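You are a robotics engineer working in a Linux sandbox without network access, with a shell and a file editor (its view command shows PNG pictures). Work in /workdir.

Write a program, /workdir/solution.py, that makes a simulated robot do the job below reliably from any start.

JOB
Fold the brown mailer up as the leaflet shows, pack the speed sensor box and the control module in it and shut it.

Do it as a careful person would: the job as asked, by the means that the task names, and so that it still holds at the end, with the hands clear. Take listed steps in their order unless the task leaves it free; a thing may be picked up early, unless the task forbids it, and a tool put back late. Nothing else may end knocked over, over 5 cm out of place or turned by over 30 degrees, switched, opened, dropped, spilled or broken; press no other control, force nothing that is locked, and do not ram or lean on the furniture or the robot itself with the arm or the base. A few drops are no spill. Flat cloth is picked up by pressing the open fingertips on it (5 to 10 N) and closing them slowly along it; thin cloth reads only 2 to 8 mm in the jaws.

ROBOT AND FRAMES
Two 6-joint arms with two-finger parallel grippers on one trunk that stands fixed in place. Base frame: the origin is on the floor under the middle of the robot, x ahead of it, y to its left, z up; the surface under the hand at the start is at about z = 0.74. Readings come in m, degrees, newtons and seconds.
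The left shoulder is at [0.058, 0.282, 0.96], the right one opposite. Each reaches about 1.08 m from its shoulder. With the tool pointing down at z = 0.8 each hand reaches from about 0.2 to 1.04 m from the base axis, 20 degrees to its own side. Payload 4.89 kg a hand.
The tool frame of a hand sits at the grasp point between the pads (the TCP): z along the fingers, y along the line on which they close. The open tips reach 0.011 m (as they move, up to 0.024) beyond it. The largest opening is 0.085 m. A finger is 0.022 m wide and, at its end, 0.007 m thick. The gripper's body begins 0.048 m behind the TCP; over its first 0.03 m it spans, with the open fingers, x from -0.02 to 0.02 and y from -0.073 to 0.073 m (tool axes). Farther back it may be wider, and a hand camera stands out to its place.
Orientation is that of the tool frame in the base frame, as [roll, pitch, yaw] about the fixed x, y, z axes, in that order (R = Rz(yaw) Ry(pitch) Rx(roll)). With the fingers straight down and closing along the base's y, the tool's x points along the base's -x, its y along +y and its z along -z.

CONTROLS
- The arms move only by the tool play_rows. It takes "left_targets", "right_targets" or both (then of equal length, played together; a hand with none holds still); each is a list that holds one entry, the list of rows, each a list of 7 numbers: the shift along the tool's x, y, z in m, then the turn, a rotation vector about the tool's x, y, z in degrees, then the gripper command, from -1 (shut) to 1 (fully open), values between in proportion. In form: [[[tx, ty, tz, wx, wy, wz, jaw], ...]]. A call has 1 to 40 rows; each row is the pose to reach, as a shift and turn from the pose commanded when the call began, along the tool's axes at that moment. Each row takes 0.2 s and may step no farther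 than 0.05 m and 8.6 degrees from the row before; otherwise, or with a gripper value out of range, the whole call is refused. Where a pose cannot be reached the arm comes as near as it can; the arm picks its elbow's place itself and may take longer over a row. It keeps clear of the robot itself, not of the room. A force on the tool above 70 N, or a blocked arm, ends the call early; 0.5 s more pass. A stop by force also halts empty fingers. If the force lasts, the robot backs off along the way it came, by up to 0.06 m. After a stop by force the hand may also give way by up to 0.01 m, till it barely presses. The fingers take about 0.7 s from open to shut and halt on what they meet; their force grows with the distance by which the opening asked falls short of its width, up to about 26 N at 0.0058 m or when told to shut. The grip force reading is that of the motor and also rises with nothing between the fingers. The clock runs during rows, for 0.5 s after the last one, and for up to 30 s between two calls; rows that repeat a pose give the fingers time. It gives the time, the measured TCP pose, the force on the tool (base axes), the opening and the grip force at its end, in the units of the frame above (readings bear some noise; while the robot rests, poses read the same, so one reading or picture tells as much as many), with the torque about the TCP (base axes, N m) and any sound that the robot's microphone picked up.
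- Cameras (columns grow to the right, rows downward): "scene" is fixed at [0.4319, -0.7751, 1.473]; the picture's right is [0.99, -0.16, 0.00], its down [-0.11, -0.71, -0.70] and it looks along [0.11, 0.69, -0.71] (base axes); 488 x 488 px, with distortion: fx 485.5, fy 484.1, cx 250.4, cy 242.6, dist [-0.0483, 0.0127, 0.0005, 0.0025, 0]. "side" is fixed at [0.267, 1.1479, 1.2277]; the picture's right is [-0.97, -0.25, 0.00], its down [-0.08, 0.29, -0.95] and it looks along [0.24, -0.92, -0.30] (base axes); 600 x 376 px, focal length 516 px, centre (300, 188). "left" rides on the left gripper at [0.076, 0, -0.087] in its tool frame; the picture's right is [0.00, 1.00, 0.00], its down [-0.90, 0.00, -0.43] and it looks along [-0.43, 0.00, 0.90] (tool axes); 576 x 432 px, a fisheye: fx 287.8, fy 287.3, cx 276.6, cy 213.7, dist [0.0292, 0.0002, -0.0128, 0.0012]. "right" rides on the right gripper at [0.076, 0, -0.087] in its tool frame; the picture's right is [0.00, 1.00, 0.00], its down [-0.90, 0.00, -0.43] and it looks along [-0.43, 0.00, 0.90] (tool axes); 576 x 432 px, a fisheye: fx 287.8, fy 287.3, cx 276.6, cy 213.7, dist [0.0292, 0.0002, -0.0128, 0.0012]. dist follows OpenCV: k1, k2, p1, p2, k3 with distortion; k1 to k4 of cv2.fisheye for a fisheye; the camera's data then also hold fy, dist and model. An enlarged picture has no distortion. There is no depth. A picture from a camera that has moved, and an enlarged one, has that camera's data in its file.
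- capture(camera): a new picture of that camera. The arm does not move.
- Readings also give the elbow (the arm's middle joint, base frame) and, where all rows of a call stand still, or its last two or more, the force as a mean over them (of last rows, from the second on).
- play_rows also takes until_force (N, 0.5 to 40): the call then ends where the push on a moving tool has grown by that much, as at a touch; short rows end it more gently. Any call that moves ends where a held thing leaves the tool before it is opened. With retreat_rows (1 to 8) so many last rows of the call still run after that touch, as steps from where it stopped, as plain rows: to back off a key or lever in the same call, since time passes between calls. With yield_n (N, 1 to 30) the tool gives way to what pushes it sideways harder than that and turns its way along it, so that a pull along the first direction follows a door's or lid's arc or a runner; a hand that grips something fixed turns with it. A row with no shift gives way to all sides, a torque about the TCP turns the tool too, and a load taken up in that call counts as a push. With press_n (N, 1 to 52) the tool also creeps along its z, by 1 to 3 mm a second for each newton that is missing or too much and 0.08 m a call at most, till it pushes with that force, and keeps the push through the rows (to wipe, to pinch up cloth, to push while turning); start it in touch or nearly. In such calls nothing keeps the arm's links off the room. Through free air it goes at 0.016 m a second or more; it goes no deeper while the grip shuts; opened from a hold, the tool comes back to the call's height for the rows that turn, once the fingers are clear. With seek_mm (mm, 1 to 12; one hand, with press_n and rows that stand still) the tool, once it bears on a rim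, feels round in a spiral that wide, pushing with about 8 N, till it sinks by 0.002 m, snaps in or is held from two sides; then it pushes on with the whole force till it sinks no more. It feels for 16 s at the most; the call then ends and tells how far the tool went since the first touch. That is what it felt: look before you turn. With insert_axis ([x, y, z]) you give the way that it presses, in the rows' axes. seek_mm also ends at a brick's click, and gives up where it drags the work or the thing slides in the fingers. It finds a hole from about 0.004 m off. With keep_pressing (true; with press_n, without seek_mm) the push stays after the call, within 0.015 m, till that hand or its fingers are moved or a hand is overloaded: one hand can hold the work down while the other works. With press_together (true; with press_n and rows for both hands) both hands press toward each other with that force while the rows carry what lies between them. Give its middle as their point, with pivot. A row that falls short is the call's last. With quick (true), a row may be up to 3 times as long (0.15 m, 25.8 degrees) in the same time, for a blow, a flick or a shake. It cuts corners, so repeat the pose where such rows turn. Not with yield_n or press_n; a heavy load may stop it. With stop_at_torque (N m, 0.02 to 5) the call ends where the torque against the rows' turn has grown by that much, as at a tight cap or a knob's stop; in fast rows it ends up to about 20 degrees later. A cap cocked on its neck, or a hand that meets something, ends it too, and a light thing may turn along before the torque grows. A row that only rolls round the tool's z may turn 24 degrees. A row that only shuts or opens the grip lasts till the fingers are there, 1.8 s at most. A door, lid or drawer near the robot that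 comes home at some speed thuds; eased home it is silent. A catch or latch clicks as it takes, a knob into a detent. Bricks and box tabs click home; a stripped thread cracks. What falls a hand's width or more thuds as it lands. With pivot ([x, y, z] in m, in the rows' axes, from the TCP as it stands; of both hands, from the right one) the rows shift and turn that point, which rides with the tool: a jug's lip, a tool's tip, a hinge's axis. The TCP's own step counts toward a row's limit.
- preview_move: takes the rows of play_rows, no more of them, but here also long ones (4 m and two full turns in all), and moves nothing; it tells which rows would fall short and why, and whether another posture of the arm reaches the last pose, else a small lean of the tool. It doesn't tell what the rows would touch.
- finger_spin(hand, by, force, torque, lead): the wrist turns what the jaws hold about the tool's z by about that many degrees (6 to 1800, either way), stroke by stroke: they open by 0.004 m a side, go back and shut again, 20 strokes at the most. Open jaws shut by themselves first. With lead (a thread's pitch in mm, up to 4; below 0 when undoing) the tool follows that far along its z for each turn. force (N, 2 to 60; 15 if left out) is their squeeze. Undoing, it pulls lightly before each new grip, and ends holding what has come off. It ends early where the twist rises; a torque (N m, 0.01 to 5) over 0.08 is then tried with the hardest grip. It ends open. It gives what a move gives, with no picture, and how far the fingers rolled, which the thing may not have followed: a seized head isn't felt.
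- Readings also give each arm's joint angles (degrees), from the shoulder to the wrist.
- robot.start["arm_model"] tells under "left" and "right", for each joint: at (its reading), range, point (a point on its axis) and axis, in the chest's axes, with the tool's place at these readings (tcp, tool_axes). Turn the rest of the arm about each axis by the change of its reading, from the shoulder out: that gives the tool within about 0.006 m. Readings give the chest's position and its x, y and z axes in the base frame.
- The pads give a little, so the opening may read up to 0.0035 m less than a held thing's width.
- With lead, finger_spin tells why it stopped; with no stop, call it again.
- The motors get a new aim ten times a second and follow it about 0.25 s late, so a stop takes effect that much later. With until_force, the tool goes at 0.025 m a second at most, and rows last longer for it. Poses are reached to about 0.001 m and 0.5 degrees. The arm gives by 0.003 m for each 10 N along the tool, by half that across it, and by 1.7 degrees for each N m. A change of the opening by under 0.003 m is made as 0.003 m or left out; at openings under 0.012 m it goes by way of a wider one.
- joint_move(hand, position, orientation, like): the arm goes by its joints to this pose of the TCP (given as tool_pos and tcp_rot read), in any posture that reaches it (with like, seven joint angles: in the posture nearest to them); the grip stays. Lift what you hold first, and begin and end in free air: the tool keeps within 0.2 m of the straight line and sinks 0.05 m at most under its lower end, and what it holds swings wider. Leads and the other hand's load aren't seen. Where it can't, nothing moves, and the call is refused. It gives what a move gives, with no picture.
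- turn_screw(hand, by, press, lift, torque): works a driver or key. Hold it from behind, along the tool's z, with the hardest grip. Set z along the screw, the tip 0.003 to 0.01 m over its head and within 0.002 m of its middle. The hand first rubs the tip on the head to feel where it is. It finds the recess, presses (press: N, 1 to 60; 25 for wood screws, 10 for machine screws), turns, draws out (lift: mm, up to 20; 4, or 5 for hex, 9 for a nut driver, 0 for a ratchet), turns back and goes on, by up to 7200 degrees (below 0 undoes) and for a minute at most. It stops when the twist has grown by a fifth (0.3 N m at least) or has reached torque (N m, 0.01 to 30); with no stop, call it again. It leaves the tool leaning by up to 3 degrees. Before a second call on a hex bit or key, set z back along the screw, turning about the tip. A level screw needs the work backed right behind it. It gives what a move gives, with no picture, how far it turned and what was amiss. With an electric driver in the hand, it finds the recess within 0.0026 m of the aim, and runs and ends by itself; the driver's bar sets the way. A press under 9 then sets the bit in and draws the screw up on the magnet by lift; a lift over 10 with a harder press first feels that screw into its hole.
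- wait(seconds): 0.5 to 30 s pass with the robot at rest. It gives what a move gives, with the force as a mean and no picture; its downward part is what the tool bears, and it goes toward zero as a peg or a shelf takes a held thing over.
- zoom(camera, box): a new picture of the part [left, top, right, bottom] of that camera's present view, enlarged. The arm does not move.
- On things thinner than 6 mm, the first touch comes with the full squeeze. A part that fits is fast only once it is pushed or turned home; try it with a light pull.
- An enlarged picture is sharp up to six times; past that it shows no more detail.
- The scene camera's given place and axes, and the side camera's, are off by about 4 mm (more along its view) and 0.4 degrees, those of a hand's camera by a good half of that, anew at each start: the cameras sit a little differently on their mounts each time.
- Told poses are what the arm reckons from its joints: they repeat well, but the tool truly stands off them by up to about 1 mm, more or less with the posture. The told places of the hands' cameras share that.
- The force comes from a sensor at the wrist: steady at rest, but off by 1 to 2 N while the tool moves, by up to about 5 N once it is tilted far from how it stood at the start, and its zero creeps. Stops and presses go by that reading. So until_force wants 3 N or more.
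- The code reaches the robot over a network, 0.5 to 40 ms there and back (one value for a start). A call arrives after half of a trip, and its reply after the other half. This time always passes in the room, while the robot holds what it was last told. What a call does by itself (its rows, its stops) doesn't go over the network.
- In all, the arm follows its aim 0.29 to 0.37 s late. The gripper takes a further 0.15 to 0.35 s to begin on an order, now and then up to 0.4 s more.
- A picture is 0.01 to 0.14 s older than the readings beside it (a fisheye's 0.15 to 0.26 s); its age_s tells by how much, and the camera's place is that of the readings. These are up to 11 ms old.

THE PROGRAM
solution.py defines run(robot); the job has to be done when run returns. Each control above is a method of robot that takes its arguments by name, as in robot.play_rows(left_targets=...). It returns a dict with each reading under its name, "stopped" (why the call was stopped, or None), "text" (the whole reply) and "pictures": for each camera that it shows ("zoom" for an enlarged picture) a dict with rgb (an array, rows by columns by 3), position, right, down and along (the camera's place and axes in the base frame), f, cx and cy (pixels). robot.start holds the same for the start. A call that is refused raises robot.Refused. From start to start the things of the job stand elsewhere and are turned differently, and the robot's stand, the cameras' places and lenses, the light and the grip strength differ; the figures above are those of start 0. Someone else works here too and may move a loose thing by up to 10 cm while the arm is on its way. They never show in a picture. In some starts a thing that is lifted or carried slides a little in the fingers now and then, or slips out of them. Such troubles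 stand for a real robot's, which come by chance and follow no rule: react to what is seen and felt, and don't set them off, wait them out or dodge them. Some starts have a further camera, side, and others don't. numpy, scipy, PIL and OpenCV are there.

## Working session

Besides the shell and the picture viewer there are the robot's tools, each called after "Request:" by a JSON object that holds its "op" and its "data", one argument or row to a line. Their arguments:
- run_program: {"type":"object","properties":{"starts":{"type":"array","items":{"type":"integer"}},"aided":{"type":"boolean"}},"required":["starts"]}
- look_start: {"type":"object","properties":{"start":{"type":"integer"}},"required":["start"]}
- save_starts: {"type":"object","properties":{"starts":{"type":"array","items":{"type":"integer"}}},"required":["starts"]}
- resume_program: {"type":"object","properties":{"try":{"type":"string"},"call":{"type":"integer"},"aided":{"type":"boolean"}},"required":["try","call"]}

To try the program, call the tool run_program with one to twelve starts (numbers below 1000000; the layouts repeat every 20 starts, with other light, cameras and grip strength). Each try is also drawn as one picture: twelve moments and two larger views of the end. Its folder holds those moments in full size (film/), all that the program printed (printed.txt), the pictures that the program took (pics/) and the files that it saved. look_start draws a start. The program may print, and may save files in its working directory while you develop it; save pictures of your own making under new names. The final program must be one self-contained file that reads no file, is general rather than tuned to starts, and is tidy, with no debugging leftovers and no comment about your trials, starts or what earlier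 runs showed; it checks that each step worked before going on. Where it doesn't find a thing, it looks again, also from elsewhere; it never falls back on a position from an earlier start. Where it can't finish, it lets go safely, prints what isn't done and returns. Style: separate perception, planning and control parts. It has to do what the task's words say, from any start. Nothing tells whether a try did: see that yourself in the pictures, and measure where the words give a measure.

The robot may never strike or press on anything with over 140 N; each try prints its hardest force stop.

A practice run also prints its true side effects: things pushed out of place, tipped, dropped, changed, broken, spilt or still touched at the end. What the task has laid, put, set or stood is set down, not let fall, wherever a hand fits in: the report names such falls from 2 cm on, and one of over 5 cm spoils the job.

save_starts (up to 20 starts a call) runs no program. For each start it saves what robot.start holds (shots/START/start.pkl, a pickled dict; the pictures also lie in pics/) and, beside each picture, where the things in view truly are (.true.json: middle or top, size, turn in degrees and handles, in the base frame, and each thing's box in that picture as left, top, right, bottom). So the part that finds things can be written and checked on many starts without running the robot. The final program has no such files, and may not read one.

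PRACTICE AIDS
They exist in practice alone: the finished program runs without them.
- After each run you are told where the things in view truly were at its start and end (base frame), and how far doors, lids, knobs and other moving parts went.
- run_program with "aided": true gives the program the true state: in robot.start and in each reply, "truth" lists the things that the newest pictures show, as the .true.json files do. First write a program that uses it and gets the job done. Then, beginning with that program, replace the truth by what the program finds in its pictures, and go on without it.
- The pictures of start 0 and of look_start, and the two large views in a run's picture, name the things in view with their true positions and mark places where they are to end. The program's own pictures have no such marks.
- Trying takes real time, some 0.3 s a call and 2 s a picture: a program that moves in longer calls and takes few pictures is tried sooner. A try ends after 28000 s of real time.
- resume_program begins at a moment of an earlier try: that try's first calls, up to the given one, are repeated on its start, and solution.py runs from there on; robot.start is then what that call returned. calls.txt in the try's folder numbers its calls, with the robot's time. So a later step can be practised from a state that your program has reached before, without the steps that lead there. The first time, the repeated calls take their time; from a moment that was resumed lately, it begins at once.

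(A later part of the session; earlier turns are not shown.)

Request:
{"op": "run_program", "data": {
  "starts": [1,11],
  "aided": true
}}

```text
start 1: the program ran to its end; ended at 189 s after 114 calls; force stops 0; side effects: none; picture: runs/037_start1/film.png
truly, at the start (base frame, m): brown mailer middle [0.597, 0.066, 0.741], turned 69.0 degrees; speed sensor box middle [0.629, 0.432, 0.749], turned 139.0 degrees; brown mailer inside top [0.594, 0.067, 0.743], turned 69.0 degrees; control module middle [0.696, -0.218, 0.749], turned -72.0 degrees; brown mailer left inner wall middle [0.532, -0.106, 0.741], turned to -0.0 degrees (shut 90.0, open 0.0); brown mailer left wall top middle [0.543, -0.076, 0.741], turned to -0.0 degrees (shut 90.0, open 0.0); brown mailer left outer wall middle [0.555, -0.045, 0.741], turned to -0.0 degrees (shut 90.0, open 0.0); brown mailer left front ear middle [0.634, -0.063, 0.741], turned to -0.0 degrees (shut 90.0, open 0.0); brown mailer left back ear middle [0.484, -0.006, 0.741], turned to 0.0 degrees (shut 90.0, open 0.0); brown mailer right inner wall middle [0.663, 0.238, 0.741], turned to -0.0 degrees (shut 90.0, open 0.0); brown mailer left lid wing middle [0.411, 0.031, 0.741], turned to 0.0 degrees (shut 90.0, open 0.0); brown mailer front wall middle [0.673, 0.037, 0.741], turned to 0.0 degrees (shut 90.0, open 0.0); brown mailer right wall top middle [0.651, 0.208, 0.741], turned to -0.0 degrees (shut 90.0, open 0.0); brown mailer back wall middle [0.521, 0.095, 0.741], turned to -0.0 degrees (shut 90.0, open 0.0); brown mailer right outer wall middle [0.639, 0.177, 0.741], turned to -0.0 degrees (shut 90.0, open 0.0); brown mailer right back ear middle [0.561, 0.195, 0.741], turned to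 0.0 degrees (shut 90.0, open 0.0)
truly, at the end (base frame, m): brown mailer middle [0.499, -0.001, 0.742], turned -89.0 degrees; speed sensor box middle [0.629, 0.432, 0.749], turned 139.0 degrees; brown mailer inside top [0.503, -0.001, 0.743], turned -89.0 degrees; control module middle [0.553, -0.397, 0.749], turned -72.0 degrees; brown mailer left inner wall middle [0.496, 0.183, 0.742], turned to 0.0 degrees (shut 90.0, open 0.0); brown mailer right inner wall middle [0.502, -0.186, 0.742], turned to 0.0 degrees (shut 90.0, open 0.0); brown mailer left wall top middle [0.496, 0.15, 0.742], turned to 0.1 degrees (shut 90.0, open 0.0); brown mailer right wall top middle [0.502, -0.153, 0.742], turned to 0.0 degrees (shut 90.0, open 0.0); brown mailer right outer wall middle [0.501, -0.12, 0.742], turned to -0.0 degrees (shut 90.0, open 0.0); brown mailer left outer wall middle [0.497, 0.117, 0.742], turned to -0.0 degrees (shut 90.0, open 0.0); brown mailer right front ear middle [0.421, -0.11, 0.742], turned to 0.1 degrees (shut 90.0, open 0.0); brown mailer left front ear middle [0.417, 0.105, 0.742], turned to 0.1 degrees (shut 90.0, open 0.0); brown mailer left back ear middle [0.577, 0.108, 0.742], turned to 0.9 degrees (shut 90.0, open 0.0); brown mailer right back ear middle [0.581, -0.107, 0.742], turned to 0.1 degrees (shut 90.0, open 0.0); brown mailer front wall middle [0.418, -0.003, 0.742], turned to 0.1 degrees (shut 90.0, open 0.0); brown mailer left lid wing middle [0.659, 0.1, 0.742], turned to 0.1 degrees (shut 90.0, open 0.0)
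truly, parts that move: brown mailer left inner wall turns from 90 (shut) to 0 (open) degrees: -0 at the start, -0 to -0 on the way, 0 at the end; brown mailer left wall top turns from 90 (shut) to 0 (open) degrees: -0 at the start, -0 to 0.1 on the way, 0.1 at the end; brown mailer left outer wall turns from 90 (shut) to 0 (open) degrees: -0 at the start, -0 to -0 on the way, -0 at the end; brown mailer left front ear turns from 90 (shut) to 0 (open) degrees: -0 at the start, -0 to 0.1 on the way, 0.1 at the end; brown mailer left back ear turns from 90 (shut) to 0 (open) degrees: 0 at the start, 0 to 0.9 on the way, 0.9 at the end; brown mailer right inner wall turns from 90 (shut) to 0 (open) degrees: -0 at the start, -0 to -0 on the way, 0 at the end; brown mailer left lid wing turns from 90 (shut) to 0 (open) degrees: 0 at the start, 0 to 0.1 on the way, 0.1 at the end; brown mailer front wall turns from 90 (shut) to 0 (open) degrees: 0 at the start, 0 to 0.1 on the way, 0.1 at the end
  [6] edge 409.0 at [-65.8 100.9] 159.4 mis 0.002 err [-0.7  2.3] 0.2
0 find the mailer and th t=5 F=1
  [35] look at [24.1 61.5] 89.1 mis 0.004 err [-3.5 -1.5] 0.1
  [53] look at [33.5 16.4] 29.5 mis 0.003 err [-1.8 -4.2] 0.3
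  [69] look at [11.   8.6] 7.4 mis 0.002 err [ 0.1 -3.7] -0.1
  [87] look at [3.  1.2] 1.1 mis 0.003 err [ 1.6 -3.5] 0.1
1 lay the blank straight t=133 F=14
Trouble while trying to measure the cameras against the blank: the move was stopped: the left hand fell short.
  [97] look at [2.7 1.2] 1.0 mis 0.003 err [ 1.3 -3.5] 0.1
Trouble while trying to measure the cameras against the blank: the move was stopped: the left hand fell short.
  [107] look at [2.9 1.3] 1.0 mis 0.003 err [ 1.5 -3.4] 0.1
Trouble while trying to measure the cameras against the blank: the move was stopped: the left hand fell short.
2 measure the cameras ag t=189 F=3
Not done: measure the cameras against the blank; raise the tuck flap off the table; raise the right inner wall off the table; raise the left inner wall off the table; raise the lid off the table; fold the front wall up; fold the back wall up; fold the right ears in; fold the left ears in; stand the back wall upright; roll the left side wall and lock its tab; roll the right side wall and lock its tab; bend the lid back; pack the speed sensor box; pack the control module; fold the wings and the tuck flap; shut the lid.

start 11: the program ran to its end; ended at 182 s after 114 calls; force stops 0; side effects: none; picture: runs/037_start11/film.png
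truly, at the start (base frame, m): brown mailer middle [0.4, 0.029, 0.741], turned 143.0 degrees; speed sensor box middle [0.449, 0.4, 0.749], turned 177.0 degrees; brown mailer inside top [0.398, 0.026, 0.743], turned 143.0 degrees; control module middle [0.39, -0.314, 0.749], turned -175.0 degrees; brown mailer right front ear middle [0.362, 0.157, 0.741], turned to -0.0 degrees (shut 90.0, open 0.0); brown mailer front wall middle [0.449, 0.094, 0.741], turned to 0.0 degrees (shut 90.0, open 0.0); brown mailer left inner wall middle [0.548, -0.081, 0.741], turned to -0.0 degrees (shut 90.0, open 0.0); brown mailer left wall top middle [0.522, -0.062, 0.741], turned to -0.0 degrees (shut 90.0, open 0.0); brown mailer left outer wall middle [0.495, -0.042, 0.741], turned to -0.0 degrees (shut 90.0, open 0.0); brown mailer left front ear middle [0.534, 0.029, 0.741], turned to -0.0 degrees (shut 90.0, open 0.0); leaflet middle [0.808, 0.071, 0.873], turned -77.0 degrees; brown mailer left back ear middle [0.439, -0.099, 0.741], turned to 0.0 degrees (shut 90.0, open 0.0); brown mailer right outer wall middle [0.305, 0.1, 0.741], turned to -0.0 degrees (shut 90.0, open 0.0); brown mailer left lid wing middle [0.383, -0.16, 0.741], turned to 0.0 degrees (shut 90.0, open 0.0); brown mailer right wall top middle [0.279, 0.12, 0.741], turned to -0.0 degrees (shut 90.0, open 0.0); brown mailer right inner wall middle [0.253, 0.139, 0.741], turned to -0.0 degrees (shut 90.0, open 0.0)
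truly, at the end (base frame, m): brown mailer middle [0.352, 0.003, 0.741], turned -91.0 degrees; speed sensor box middle [0.449, 0.4, 0.749], turned 177.0 degrees; brown mailer inside top [0.356, 0.003, 0.743], turned -91.0 degrees; control module middle [0.487, -0.385, 0.749], turned -175.0 degrees; brown mailer left inner wall middle [0.355, 0.187, 0.742], turned to 0.0 degrees (shut 90.0, open 0.0); brown mailer right inner wall middle [0.349, -0.181, 0.742], turned to 0.0 degrees (shut 90.0, open 0.0); brown mailer left wall top middle [0.355, 0.155, 0.742], turned to 0.0 degrees (shut 90.0, open 0.0); brown mailer right wall top middle [0.35, -0.149, 0.742], turned to 0.0 degrees (shut 90.0, open 0.0); brown mailer left outer wall middle [0.354, 0.122, 0.742], turned to 0.0 degrees (shut 90.0, open 0.0); brown mailer right outer wall middle [0.351, -0.115, 0.741], turned to -0.0 degrees (shut 90.0, open 0.0); brown mailer left front ear middle [0.274, 0.112, 0.742], turned to 0.1 degrees (shut 90.0, open 0.0); brown mailer right front ear middle [0.271, -0.103, 0.742], turned to 0.0 degrees (shut 90.0, open 0.0); brown mailer right back ear middle [0.431, -0.106, 0.742], turned to 0.8 degrees (shut 90.0, open 0.0); brown mailer left back ear middle [0.434, 0.109, 0.742], turned to 0.1 degrees (shut 90.0, open 0.0); brown mailer front wall middle [0.271, 0.004, 0.742], turned to 0.0 degrees (shut 90.0, open 0.0); brown mailer right lid wing middle [0.512, -0.098, 0.742], turned to 0.1 degrees (shut 90.0, open 0.0)
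truly, parts that move: brown mailer right front ear turns from 90 (shut) to 0 (open) degrees: -0 at the start, -0 to -0 on the way, 0 at the end; brown mailer front wall turns from 90 (shut) to 0 (open) degrees: 0 at the start, 0 to 0.1 on the way, 0 at the end; brown mailer left inner wall turns from 90 (shut) to 0 (open) degrees: -0 at the start, -0 to -0 on the way, 0 at the end; brown mailer left wall top turns from 90 (shut) to 0 (open) degrees: -0 at the start, -0 to -0 on the way, 0 at the end; brown mailer left outer wall turns from 90 (shut) to 0 (open) degrees: -0 at the start, -0 to -0 on the way, 0 at the end; brown mailer left front ear turns from 90 (shut) to 0 (open) degrees: -0 at the start, -0 to 0.1 on the way, 0.1 at the end; brown mailer left back ear turns from 90 (shut) to 0 (open) degrees: 0 at the start, 0 to 0.1 on the way, 0.1 at the end; brown mailer right outer wall turns from 90 (shut) to 0 (open) degrees: -0 at the start, -0 to -0 on the way, -0 at the end
  [6] edge 265.0 at [-27.7  50.6] -126.7 mis 0.004 err [-0.9  0.9] 0.1
0 find the mailer and th t=4 F=1
  [35] look at [-49.5  53.3] -71.4 mis 0.003 err [0.7 1.7] -0.3
  [52] look at [-29.5  22.6] -26.2 mis 0.003 err [1.7 0.7] -0.4
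  [70] look at [-7.3  4.1] -4.9 mis 0.003 err [ 1.8 -0.2] -0.1
  [87] look at [-1.1  2.1] -1.1 mis 0.002 err [ 1.9 -0.2] -0.1
1 lay the blank straight t=127 F=13
Trouble while trying to measure the cameras against the blank: the move was stopped: the left hand fell short.
  [97] look at [-1.2  2.3] -1.1 mis 0.003 err [ 1.8 -0. ] -0.1
Trouble while trying to measure the cameras against the blank: the move was stopped: the left hand fell short.
  [107] look at [-1.1  2.1] -1.1 mis 0.003 err [ 1.8 -0.3] -0.1
Trouble while trying to measure the cameras against the blank: the move was stopped: the left hand fell short.
2 measure the cameras ag t=182 F=1
Not done: measure the cameras against the blank; raise the tuck flap off the table; raise the right inner wall off the table; raise the left inner wall off the table; raise the lid off the table; fold the front wall up; fold the back wall up; fold the right ears in; fold the left ears in; stand the back wall upright; roll the left side wall and lock its tab; roll the right side wall and lock its tab; bend the lid back; pack the speed sensor box; pack the control module; fold the wings and the tuck flap; shut the lid.
```

```bash
cd /workdir && wc -l src/*.py && cat src/head.py src/plan.py
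```

```text
  175 src/ctrl.py
   70 src/dbg.py
  147 src/head.py
  451 src/job.py
  324 src/plan.py
  283 src/see.py
 1450 total
"""Fold the brown mailer, pack the speed sensor box and the control module in it, and shut it.

Lengths are in mm and angles in degrees. The mailer's own frame has its origin on the table under
the middle of the base panel, u toward its right side wall, v toward the lid and z up.
A pose is (TCP, tool axes, opening of the fingers).

Parts: geometry, perception, planning, control, and the job that ties them together.
"""
from collections import namedtuple

import cv2
import numpy as np
from scipy.spatial.transform import Rotation

# ======================================================================================
# Geometry
# ======================================================================================

HANDS = ('left', 'right')
SIDE = {'left': -1, 'right': 1}
OTHER = {'left': 'right', 'right': 'left'}
TABLE_HEIGHT = 740.0
CARD = 3.0
WIDE_OPEN = 85.0

Pose = namedtuple('Pose', 'at axes gap')


def vec(*values):
    return np.array(values, float)


UP = vec(0, 0, 1)


def cos(degrees):
    return np.cos(np.radians(degrees))


def sin(degrees):
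    return np.sin(np.radians(degrees))


def wrapped(degrees, period=360):
    return (degrees + period / 2) % period - period / 2


def rotation(*degrees):
    """The matrix of a rotation vector."""
    return cv2.Rodrigues(np.radians(vec(*degrees)))[0]


def steps(start, end, size):
    return np.linspace(start, end, int(abs(end - start) / size) + 2)


class Frame:
    """A level frame on the table."""

    def __init__(self, origin, yaw):
        self.origin, self.yaw = np.array(origin, float), wrapped(yaw)
        self.axes = rotation(0, 0, yaw)

    def to_base(self, points):
        return np.asarray(points) @ self.axes.T + self.origin

    def from_base(self, points):
        return (np.asarray(points) - self.origin) @ self.axes


def panel_table():
    """The die-cut blank, flat. For each panel: parent, a point on its crease, outward direction, outline."""
    def both_halves(half):
        return half + [(-u, v) for u, v in reversed(half)]

    corner = [(52.5 + 20 * cos(a), 245 + 20 * sin(a)) for a in range(0, 91, 30)]
    notch = [(11 * cos(a), -111 + 11 * sin(a)) for a in range(0, 90, 30)]
    ear = [(85, 54.5), (128, 54.5), (132, 58), (132, 93), (107, 108), (85, 109.5)]
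    wing = [(77, 115), (88, 117.5), (98, 124), (108, 133), (118, 144), (128, 157), (128, 187), (77, 205)]
    table = {
        'base': (None, (0, 0), (0, 1), both_halves([(88, -51.5), (88, 51.5)])),
        'front': ('base', (0, -51.5), (0, -1), both_halves([(85, -51.5), (85, -111)] + notch)),
        'back': ('base', (0, 51.5), (0, 1), both_halves([(85, 51.5), (85, 111.3)])),
        'lid': ('back', (0, 111.3), (0, 1), both_halves([(77, 111.3), (77, 211.3)])),
        'tuck': ('lid', (0, 211.3), (0, 1), both_halves([(72.5, 211.3)] + corner)),
    }
    for side, s in SIDE.items():
        for name, parent, point, outline in (
                ('outer', 'base', (88, 0), [(88, -52.7), (148.3, -52.7), (148.3, 52.7), (88, 52.7)]),
                ('top', f'{side} outer', (148.3, 0), [(148.3, -49), (155, -49), (155, 49), (148.3, 49)]),
                ('inner', f'{side} top', (155, 0), [(155, -49), (213, -45.7), (213, 45.7), (155, 49)]),
                ('front ear', 'front', (85, -51.5), [(u, -v) for u, v in ear]),
                ('back ear', 'back', (85, 51.5), ear),
                ('wing', 'lid', (77, 111.3), wing)):
            table[f'{side} {name}'] = parent, (s * point[0], point[1]), (s, 0), [(s * u, v) for u, v in outline]
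    return table


PANELS = panel_table()
TRAY = {name: 90 for name in PANELS if name not in ('base', 'lid', 'tuck', 'left wing', 'right wing')}


def fold(angles):
    """For each panel, the turn and the shift that take its flat points (mid-card) to where they are."""
    placed = {'base': (np.eye(3), UP * CARD / 2)}
    for name, (parent, point, out, _) in PANELS.items():
        if parent:
            turn, shift = placed[parent]
            angle, pivot = angles.get(name, 0.0), vec(*point, 0)
            own = rotation(out[1] * angle, -out[0] * angle, 0)
            placed[name] = turn @ own, shift + turn @ (pivot - own @ pivot)
    return placed


def crease(angles, name):
    """A panel's point on its crease, its outward direction and the normal of its inner face."""
    turn, shift = fold(angles)[name]
    _, point, out, _ = PANELS[name]
    return shift + turn @ vec(*point, 0), turn @ vec(*out, 0), turn[:, 2]


def tip_reach(gap):
    """How far the fingertips lie beyond the TCP at this opening."""
    return np.sqrt(57.1 ** 2 - (gap / 2 - 5) ** 2) - 32.9


def tip_points(gap, fingers=(-1, 1)):
    """The outline of the fingers' rounded ends, in the tool frame."""
    end, points = tip_reach(gap), []
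    for finger in fingers:
        for s in (-1, 1):
            for a in range(0, 91, 15):
                x, z = 6.5 + 4.5 * cos(a), end - 4.5 + 4.5 * sin(a)
                points += [(s * x, finger * (gap / 2 + depth), z) for depth in (0, 7)]
            points += [(s * 7, finger * (gap / 2 + 11), end - 6), (s * 7, finger * (gap / 2 + 12.5), end - 10)]
    return np.array(points)


# An item's top is drawn as patches (x0, y0, x1, y1, colour as a share of the table's red, green and blue).
Item = namedtuple('Item', 'name length width height patches')
WHITE, BLUE, PRINT, DARK, GREY = (1.5, 1.4, 1.3), (.5, .7, 1.2), (.95, .9, .85), (.5, .47, .44), (1.2, 1.12, 1.05)
ITEMS = (
    Item('speed sensor box', 100, 46, 18, (
        (-50, -23, 50, 23, WHITE), (-50, 11, 50, 21.5, BLUE), (-50, -21.5, 50, -19.5, BLUE), (-33, -2, 33, 9, PRINT))),
    Item('control module', 89, 50, 18, (
        (-44.5, -25, 29, 25, DARK), (-29, -14, 13, 14, WHITE), (29, -13, 44.5, 13, GREY))),
)


# ======================================================================================
# Planning
# Poses in the mailer's frame are those of the right hand; the left hand works their mirror image.
# ======================================================================================

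CAMERA_IN_TOOL = vec(76, 0, -87)
BLANK_MIDDLE = vec(0, 41, 0)
ROBOT_FRONT = 195
TABLE_DEPTH = 380
DRAG_GAIN = 1.1
GRIP_DEPTH = 12


def attitude(lean_u, lean_v, camera):
    """Axes of a hand that points down, its body leaning by these degrees and its camera toward this azimuth."""
    return rotation(-lean_v, lean_u, 0) @ rotation(0, 0, camera) @ np.diag([1., -1, -1])


def shifted(pose, du=0, dv=0, dz=0):
    return pose._replace(at=pose.at + vec(du, dv, dz))


def backed(pose, distance):
    return pose._replace(at=pose.at - pose.axes[:, 2] * distance)


def opened(pose, gap):
    return pose._replace(gap=gap)


def mirrored(pose):
    flip = vec(-1, 1, 1)
    return Pose(pose.at * flip, flip[:, None] * pose.axes * vec(1, -1, 1), pose.gap)


def tips_of(pose, fingers=(-1, 1)):
    return tip_points(pose.gap, fingers) @ pose.axes.T + pose.at


def touching(axes, gap, point, normal, fingers=(-1, 1)):
    """The pose at which the fingertips press along normal on a face, at point."""
    tips = tip_points(gap, fingers) @ axes.T
    lead = tips @ normal
    weight = np.exp(lead - lead.max())
    middle = weight @ tips / weight.sum()
    return Pose(point - middle - normal * (lead.max() - middle @ normal), axes, gap)


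def on_panel(angles, name, radius, u, axes, gap=0, fingers=(-1, 1)):
    """The fingertips on a panel's outer face, this far from its crease."""
    point, out, normal = crease(angles, name)
    return touching(axes, gap, point + radius * out - normal * CARD / 2 + vec(u, 0, 0), normal, fingers)


def raised_to(pose, lowest):
    return shifted(pose, dz=max(0, lowest - tips_of(pose)[:, 2].min()))


def between(keys, counts):
    keys = np.array(keys, float)
    return [keys[0]] + [a + (b - a) * k / n for a, b, n in zip(keys, keys[1:], counts) for k in range(1, n + 1)]


# ---- Looking

def looking(axes, target, distance):
    """The pose whose camera has target in the free part of its picture."""
    return Pose(target - axes @ (distance * vec(-sin(8), 0, cos(8)) + CAMERA_IN_TOOL), axes, WIDE_OPEN)


def watch_pose():
    return looking(attitude(40, 8, -90), vec(0, 45, 30), 420)


def calibration_poses():
    return [looking(attitude(*angles), vec(20, 45, 0), distance) for angles, distance in (
        ((48, 0, 180), 350), ((25, 0, 0), 360), ((36, -8, 90), 380))]


def survey_pose(hand, x, y, tilt):
    """In the frame of the table: the camera above (x, y), tilted toward the robot."""
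    axes = attitude(tilt, 0, 180)
    return Pose(vec(x, -SIDE[hand] * y, 370) - axes @ CAMERA_IN_TOOL, axes, WIDE_OPEN)


# ---- Bringing the blank to the working place

def working_frame(edge, height):
    """The lid points away from the robot and the front wall hangs over the table's edge."""
    return Frame(vec(edge + 85, 0, height), -90)


def blank_route(frame, goal, edge):
    """Frames along which the flat blank is turned and slid to goal, clear of the robot and the table's back."""
    start, end = frame.to_base(BLANK_MIDDLE), goal.to_base(BLANK_MIDDLE)
    turn = wrapped(goal.yaw - frame.yaw)
    rim = rim_points(Mailer(Frame(vec(0, 0, 0), 0), {}))[:, 0] - BLANK_MIDDLE
    route = [Frame(start, frame.yaw)]
    for share in np.linspace(0, 1, int(abs(turn) / 6) + 2):
        turned = Frame(start + (end - start) * share, frame.yaw + turn * share)
        reach = rim @ turned.axes[0]
        turned.origin[0] = max(min(turned.origin[0], edge + TABLE_DEPTH - reach.max()), ROBOT_FRONT - reach.min())
        route.append(turned)
    return route


def drag_paths(route, edge):
    """One stroke along the route, with a hand on each side of the blank's middle, and the frame that it ends at.

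    The hands go a little farther than the blank is to, since the card creeps under them.
    """
    turns = DRAG_GAIN * (np.unwrap([frame.yaw for frame in route], period=360) - route[0].yaw)
    places = [route[0].origin + DRAG_GAIN * (frame.origin - route[0].origin) for frame in route]
    for count in range(len(route), 1, -1):
        bearings = 90 - turns[count - 1] / 2 + turns[:count]
        points = {hand: np.array([place[:2] - SIDE[hand] * 100 * vec(cos(bearing), sin(bearing))
                                  for place, bearing in zip(places, bearings)]) for hand in HANDS}
        if abs(turns[count - 1]) <= 104 and min(own[:, 0].min() for own in points.values()) > edge + 20:
            break
    paths = {hand: [pressing(*point, attitude(0, -SIDE[hand] * 22, 180)) for point in points[hand]] for hand in HANDS}
    return paths, Frame(route[count - 1].to_base(-BLANK_MIDDLE), route[count - 1].yaw)


def is_in_the_way(place, route):
    return abs(place[1]) < 325 or min(np.linalg.norm((frame.origin - place)[:2]) for frame in route) < 305


def parking_places(place, route, edge):
    side = np.sign(place[1])
    y = side * max(385, max(side * frame.origin[1] for frame in route) + 320)
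    return [vec(edge + x, y + side * dy, place[2]) for dy in (0, 60) for x in (140, 220, 90, 290)]


# ---- Holding the mailer

def pressing(u, v, axes, gap=0):
    return touching(axes, gap, vec(u, v, CARD), -UP)


HOLD_ON_LID = pressing(0, 135, attitude(15, -25, -90))
HOLD_ON_FAR_WALL = pressing(-105, -27, attitude(38, 0, -90))
HOLD_FOR_LIFT = pressing(0, -20, attitude(25, -25, -45))
HOLD_ON_BASE = pressing(45, 28, attitude(30, -14, -90))
HOLD_ON_SIDE_FLAP = pressing(144, -18, attitude(45, 0, 180), 45)


def pinch_on_front():
    axes = attitude(25, 0, 0)
    return Pose(vec(28, -51.5, 32) - axes[:, 2] * tip_reach(0), axes, 36)


def hold_on_side_wall():
    axes = attitude(22, 0, 0)
    return Pose(vec(89.5, 0, 63.3) - axes @ vec(-1.5, 0, tip_reach(50)), axes, 50)


# ---- Raising the flaps that lie flat on the table

FLAPS = {'tuck': ('tuck', 53.7, 0, 180), 'inner': ('right top', 64.7, -27, -90)}


def on_flap_edge(flap, angle, squeeze):
    """Shut, upright fingers whose back bears on a flap's free edge, so that friction lifts it to this angle."""
    name, length, along, camera = FLAPS[flap]
    point, out, normal = crease({name: angle}, name)
    level = crease({}, name)[1]
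    corner = point + along * abs(level[[1, 0, 2]]) + (length - squeeze) * out - normal * CARD / 2
    return Pose(corner + 7 * level + UP * tip_reach(0), attitude(0, 0, camera), 0)


def lid_lift_path(last):
    """The fingers go under the tuck flap from the side and raise lid and back wall by it."""
    shaft = np.vstack([tip_points(0) - UP * depth for depth in range(0, 28, 2)])
    path = []
    for angle in np.r_[steps(0, 10, 2), steps(13, last, 3)]:
        axes = attitude(42, np.interp(angle, [30, 100], [0, 20]), 180)
        point, out, normal = crease({'back': angle, 'lid': min(angle * 0.75, 10), 'tuck': 28}, 'tuck')
        radius, u = np.interp(angle, [0, 2, 10, last], [40, 40, 8, 28]), np.interp(angle, [0, 6], [66, 62])
        at = point + radius * out + vec(u, 0, 0) - axes[:, 2] * tip_reach(0)
        under = shaft @ axes.T + at
        at = at - normal * (((under[under[:, 0] < 72.5] - point) @ normal).max() + CARD / 2)
        path.append((angle, raised_to(Pose(at, axes, 0), 1)))
    return path


# ---- Front and back wall

def on_front(angle):
    """Shut fingers that hold the front wall at this angle: by its edge while it is low, then by its face."""
    axes = attitude(0, -np.interp(angle, [20, 60], [15, 25]), 90)
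    point, out, normal = crease({'front': angle}, 'front')
    if axes[:, 2] @ normal >= 0:
        return on_panel({'front': angle}, 'front', np.interp(angle, [70, 110, 125, 175], [49, 54, 54, 44]), 45, axes)
    rim = point + vec(45, 0, 0) - normal * CARD / 2 + np.interp(angle, [20, 45], [57.5, 59.5]) * out
    return Pose(rim - axes @ vec(11 * np.sign(axes[:, 0] @ normal), 0, tip_reach(0) - 11), axes, 0)


def on_back(angle):
    """Shut fingers behind the back wall: high up on the lid at first, then on the wall itself."""
    axes = attitude(np.interp(angle, [65, 120], [30, 5]), np.interp(angle, [65, 120], [46, 25]), -90)
    return on_panel({'back': angle}, 'back', np.interp(angle, [88, 108, 125, 175], [120, 54, 54, 44]), -35, axes)


def behind_lid(angle):
    return on_panel({'back': angle}, 'back', 130, 50, attitude(30, 30, -90))


def wall_angle_at(name, pose):
    """The angle of a wall that the fingertips bear on at this pose."""
    tips, angles = tips_of(pose), np.arange(100, 185, 0.5)
    lead = [((tips - point) @ normal).max() + CARD / 2 for point, _, normal in (crease({name: a}, name) for a in angles)]
    return angles[np.abs(lead).argmin()]


# ---- Ears and side walls

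def ear_path(wall, last):
    """Shut fingers sweep an ear inward, well past the angle at which it is to rest."""
    keys = [-50, -15, 15, 45, 90, 130, 160]
    leans = [(50, 20, -60), (48, 20, -55), (45, 18, -30), (45, 0, -30), (35, -20, -65), (33, -25, -90), (30, -30, -90)]
    name, path = f'right {wall} ear', []
    for angle in steps(-55, last, 7):
        if wall == 'back':
            axes, height = attitude(*(np.interp(angle, keys, column) for column in np.transpose(leans))), 15
        else:
            axes, height = attitude(6, np.interp(angle, [100, 150], [-14, -6]), -90), 32
        pose = on_panel({wall: 90, name: angle}, name, 33, 0, axes)
        path.append((angle, shifted(pose, dz=height - tips_of(pose)[:, 2].min())))
    return path


def side_path():
    """The inner finger raises the side and rolls the inner wall down over the ears; the outer one backs the wall."""
    keys = [  # outer wall, wall top, inner wall, radius of the touch, lean along u and v, opening, outer finger's slack
        (0, 0, 15, 44, 40, 0, 0, 0), (2, 6, 34, 44, 40, 0, 0, 0), (20, 8, 44, 42, 40, 0, 0, 0),
        (55, 8, 44, 42, 32, -5, 0, 0), (90, 9, 46, 42, 22, -9, 44, 0), (90, 12, 70, 36, 20, -12, 50, 6),
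        (90, 12, 100, 34, 20, -14, 44, 1), (90, 12, 135, 32, 10, -15, 30, 0), (90, 28, 133, 32, 0, -18, 18, 0)]
    path = []
    for outer, top, inner, radius, lean_u, lean_v, gap, slack in between(keys, (2, 4, 6, 6, 4, 5, 5, 4)):
        angles = {'right outer': outer, 'right top': top, 'right inner': inner}
        axes = attitude(lean_u, lean_v, -90)
        point, out, normal = crease(angles, 'right inner')
        finger = 1 if axes[0, 1] < 0 else -1
        if axes[:, 2] @ normal < 0 and outer < 45:
            pose = Pose(point - normal * CARD / 2 + 60 * out - axes @ vec(0, finger * 12.5, tip_reach(0) - 16), axes, gap)
        else:
            for _ in range(6):
                pose = on_panel(angles, 'right inner', radius, 0, axes, gap, (finger,))
                if inner >= 70:
                    gap += 89.5 + slack - tips_of(pose, (-finger,))[:, 0].min()
        path.append(raised_to(pose, 2))
    return path


def on_ridge(lean, gap, height):
    """The fingers straddle the double wall; the edge of the leaning palm is over its ridge at this height."""
    axes = attitude(0, -lean, -90)
    return Pose(vec(84.6, -22, height) - axes @ vec(15, 0, -48), axes, gap)


# ---- The lid

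def before_lid(angle):
    """Shut fingers on the inner face of the lid."""
    point, out, normal = crease({**TRAY, 'lid': angle}, 'lid')
    axes = attitude(40, np.interp(angle, [-70, 10], [0, -36]), -90)
    return touching(axes, 0, point + 68 * out + normal * CARD / 2 + vec(50, 0, 0), -normal)


def across_lid(lid, gap, offset=0):
    """The fingers point in from the side, within the lid's plane, and close across it."""
    point, out, normal = crease({**TRAY, 'lid': lid}, 'lid')
    along = -cos(38) * vec(1, 0, 0) - sin(38) * out
    at = point + 60 * out + vec(54, 0, 0) + normal * offset - along * tip_reach(0)
    return Pose(at, np.column_stack([np.cross(normal, along), normal, along]), gap)


def wing_path(lid):
    """The front finger sweeps a wing round; the other one comes to lie behind the lid."""
    axes = across_lid(lid, 0).axes
    hinge, rise, inward = crease({**TRAY, 'lid': lid}, 'lid')
    path = []
    for angle in steps(-20, 150, 8):
        point, out, normal = crease({**TRAY, 'lid': lid, 'right wing': angle}, 'right wing')
        contact = point + 60 * rise + np.interp(angle, [60, 150], [36, 30]) * out - normal * CARD / 2
        gap = 44
        for _ in range(5):
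            pose = touching(axes, gap, contact, normal, (1,))
            if angle > 95:
                gap += (pose.at - hinge) @ inward - gap / 2 + CARD / 2 + np.interp(angle, [95, 130], [5, 0])
        path.append((angle, pose))
    return path


def on_tuck(lid, angle):
    axes = attitude(30, np.interp(lid + angle, [0, 90], [30, 0]), -90)
    return on_panel({**TRAY, 'lid': lid, 'tuck': angle}, 'tuck', 38, 30, axes)


def shut_path(first):
    """The back finger brings the lid down; the front one presses the tuck flap in until it is behind the front wall."""
    keys = [  # lid, tuck flap, the back finger's distance from the flap, lean, opening
        (first, 60, 8, 28, 80), (0, 60, 14, 25, 80), (30, 60, 20, 22, 80), (40, 62, 22, 14, 56), (46, 88, 27, -8, 0),
        (53, 114, 31, -24, 0), (67, 107, 29, -22, 34), (73, 102, 26, -15, 45), (92, 90, 18, -5, 50)]
    path = []
    for lid, tuck, back, lean, gap in between(keys, (7, 5, 3, 4, 4, 4, 2, 5)):
        angles, axes = {**TRAY, 'lid': lid, 'tuck': tuck}, attitude(15, lean, 0)
        behind = 1 if axes[1, 1] > 0 else -1
        corner, _, inward = crease(angles, 'tuck')
        for _ in range(12):
            pose = on_panel(angles, 'lid', 100 - back, 20, axes, gap, (behind,))
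            if 40 < lid <= 67:
                gap = np.clip(gap + ((tips_of(pose, (-behind,)) - corner) @ inward).max() + CARD / 2, 0, 76)
        path.append(pose)
    return path


# ---- The items

def over_item(top, camera, width):
    """Upright fingers across an item whose top has its middle at top."""
    return Pose(top + UP * (tip_reach(width) - GRIP_DEPTH), attitude(0, 0, camera), width)
```

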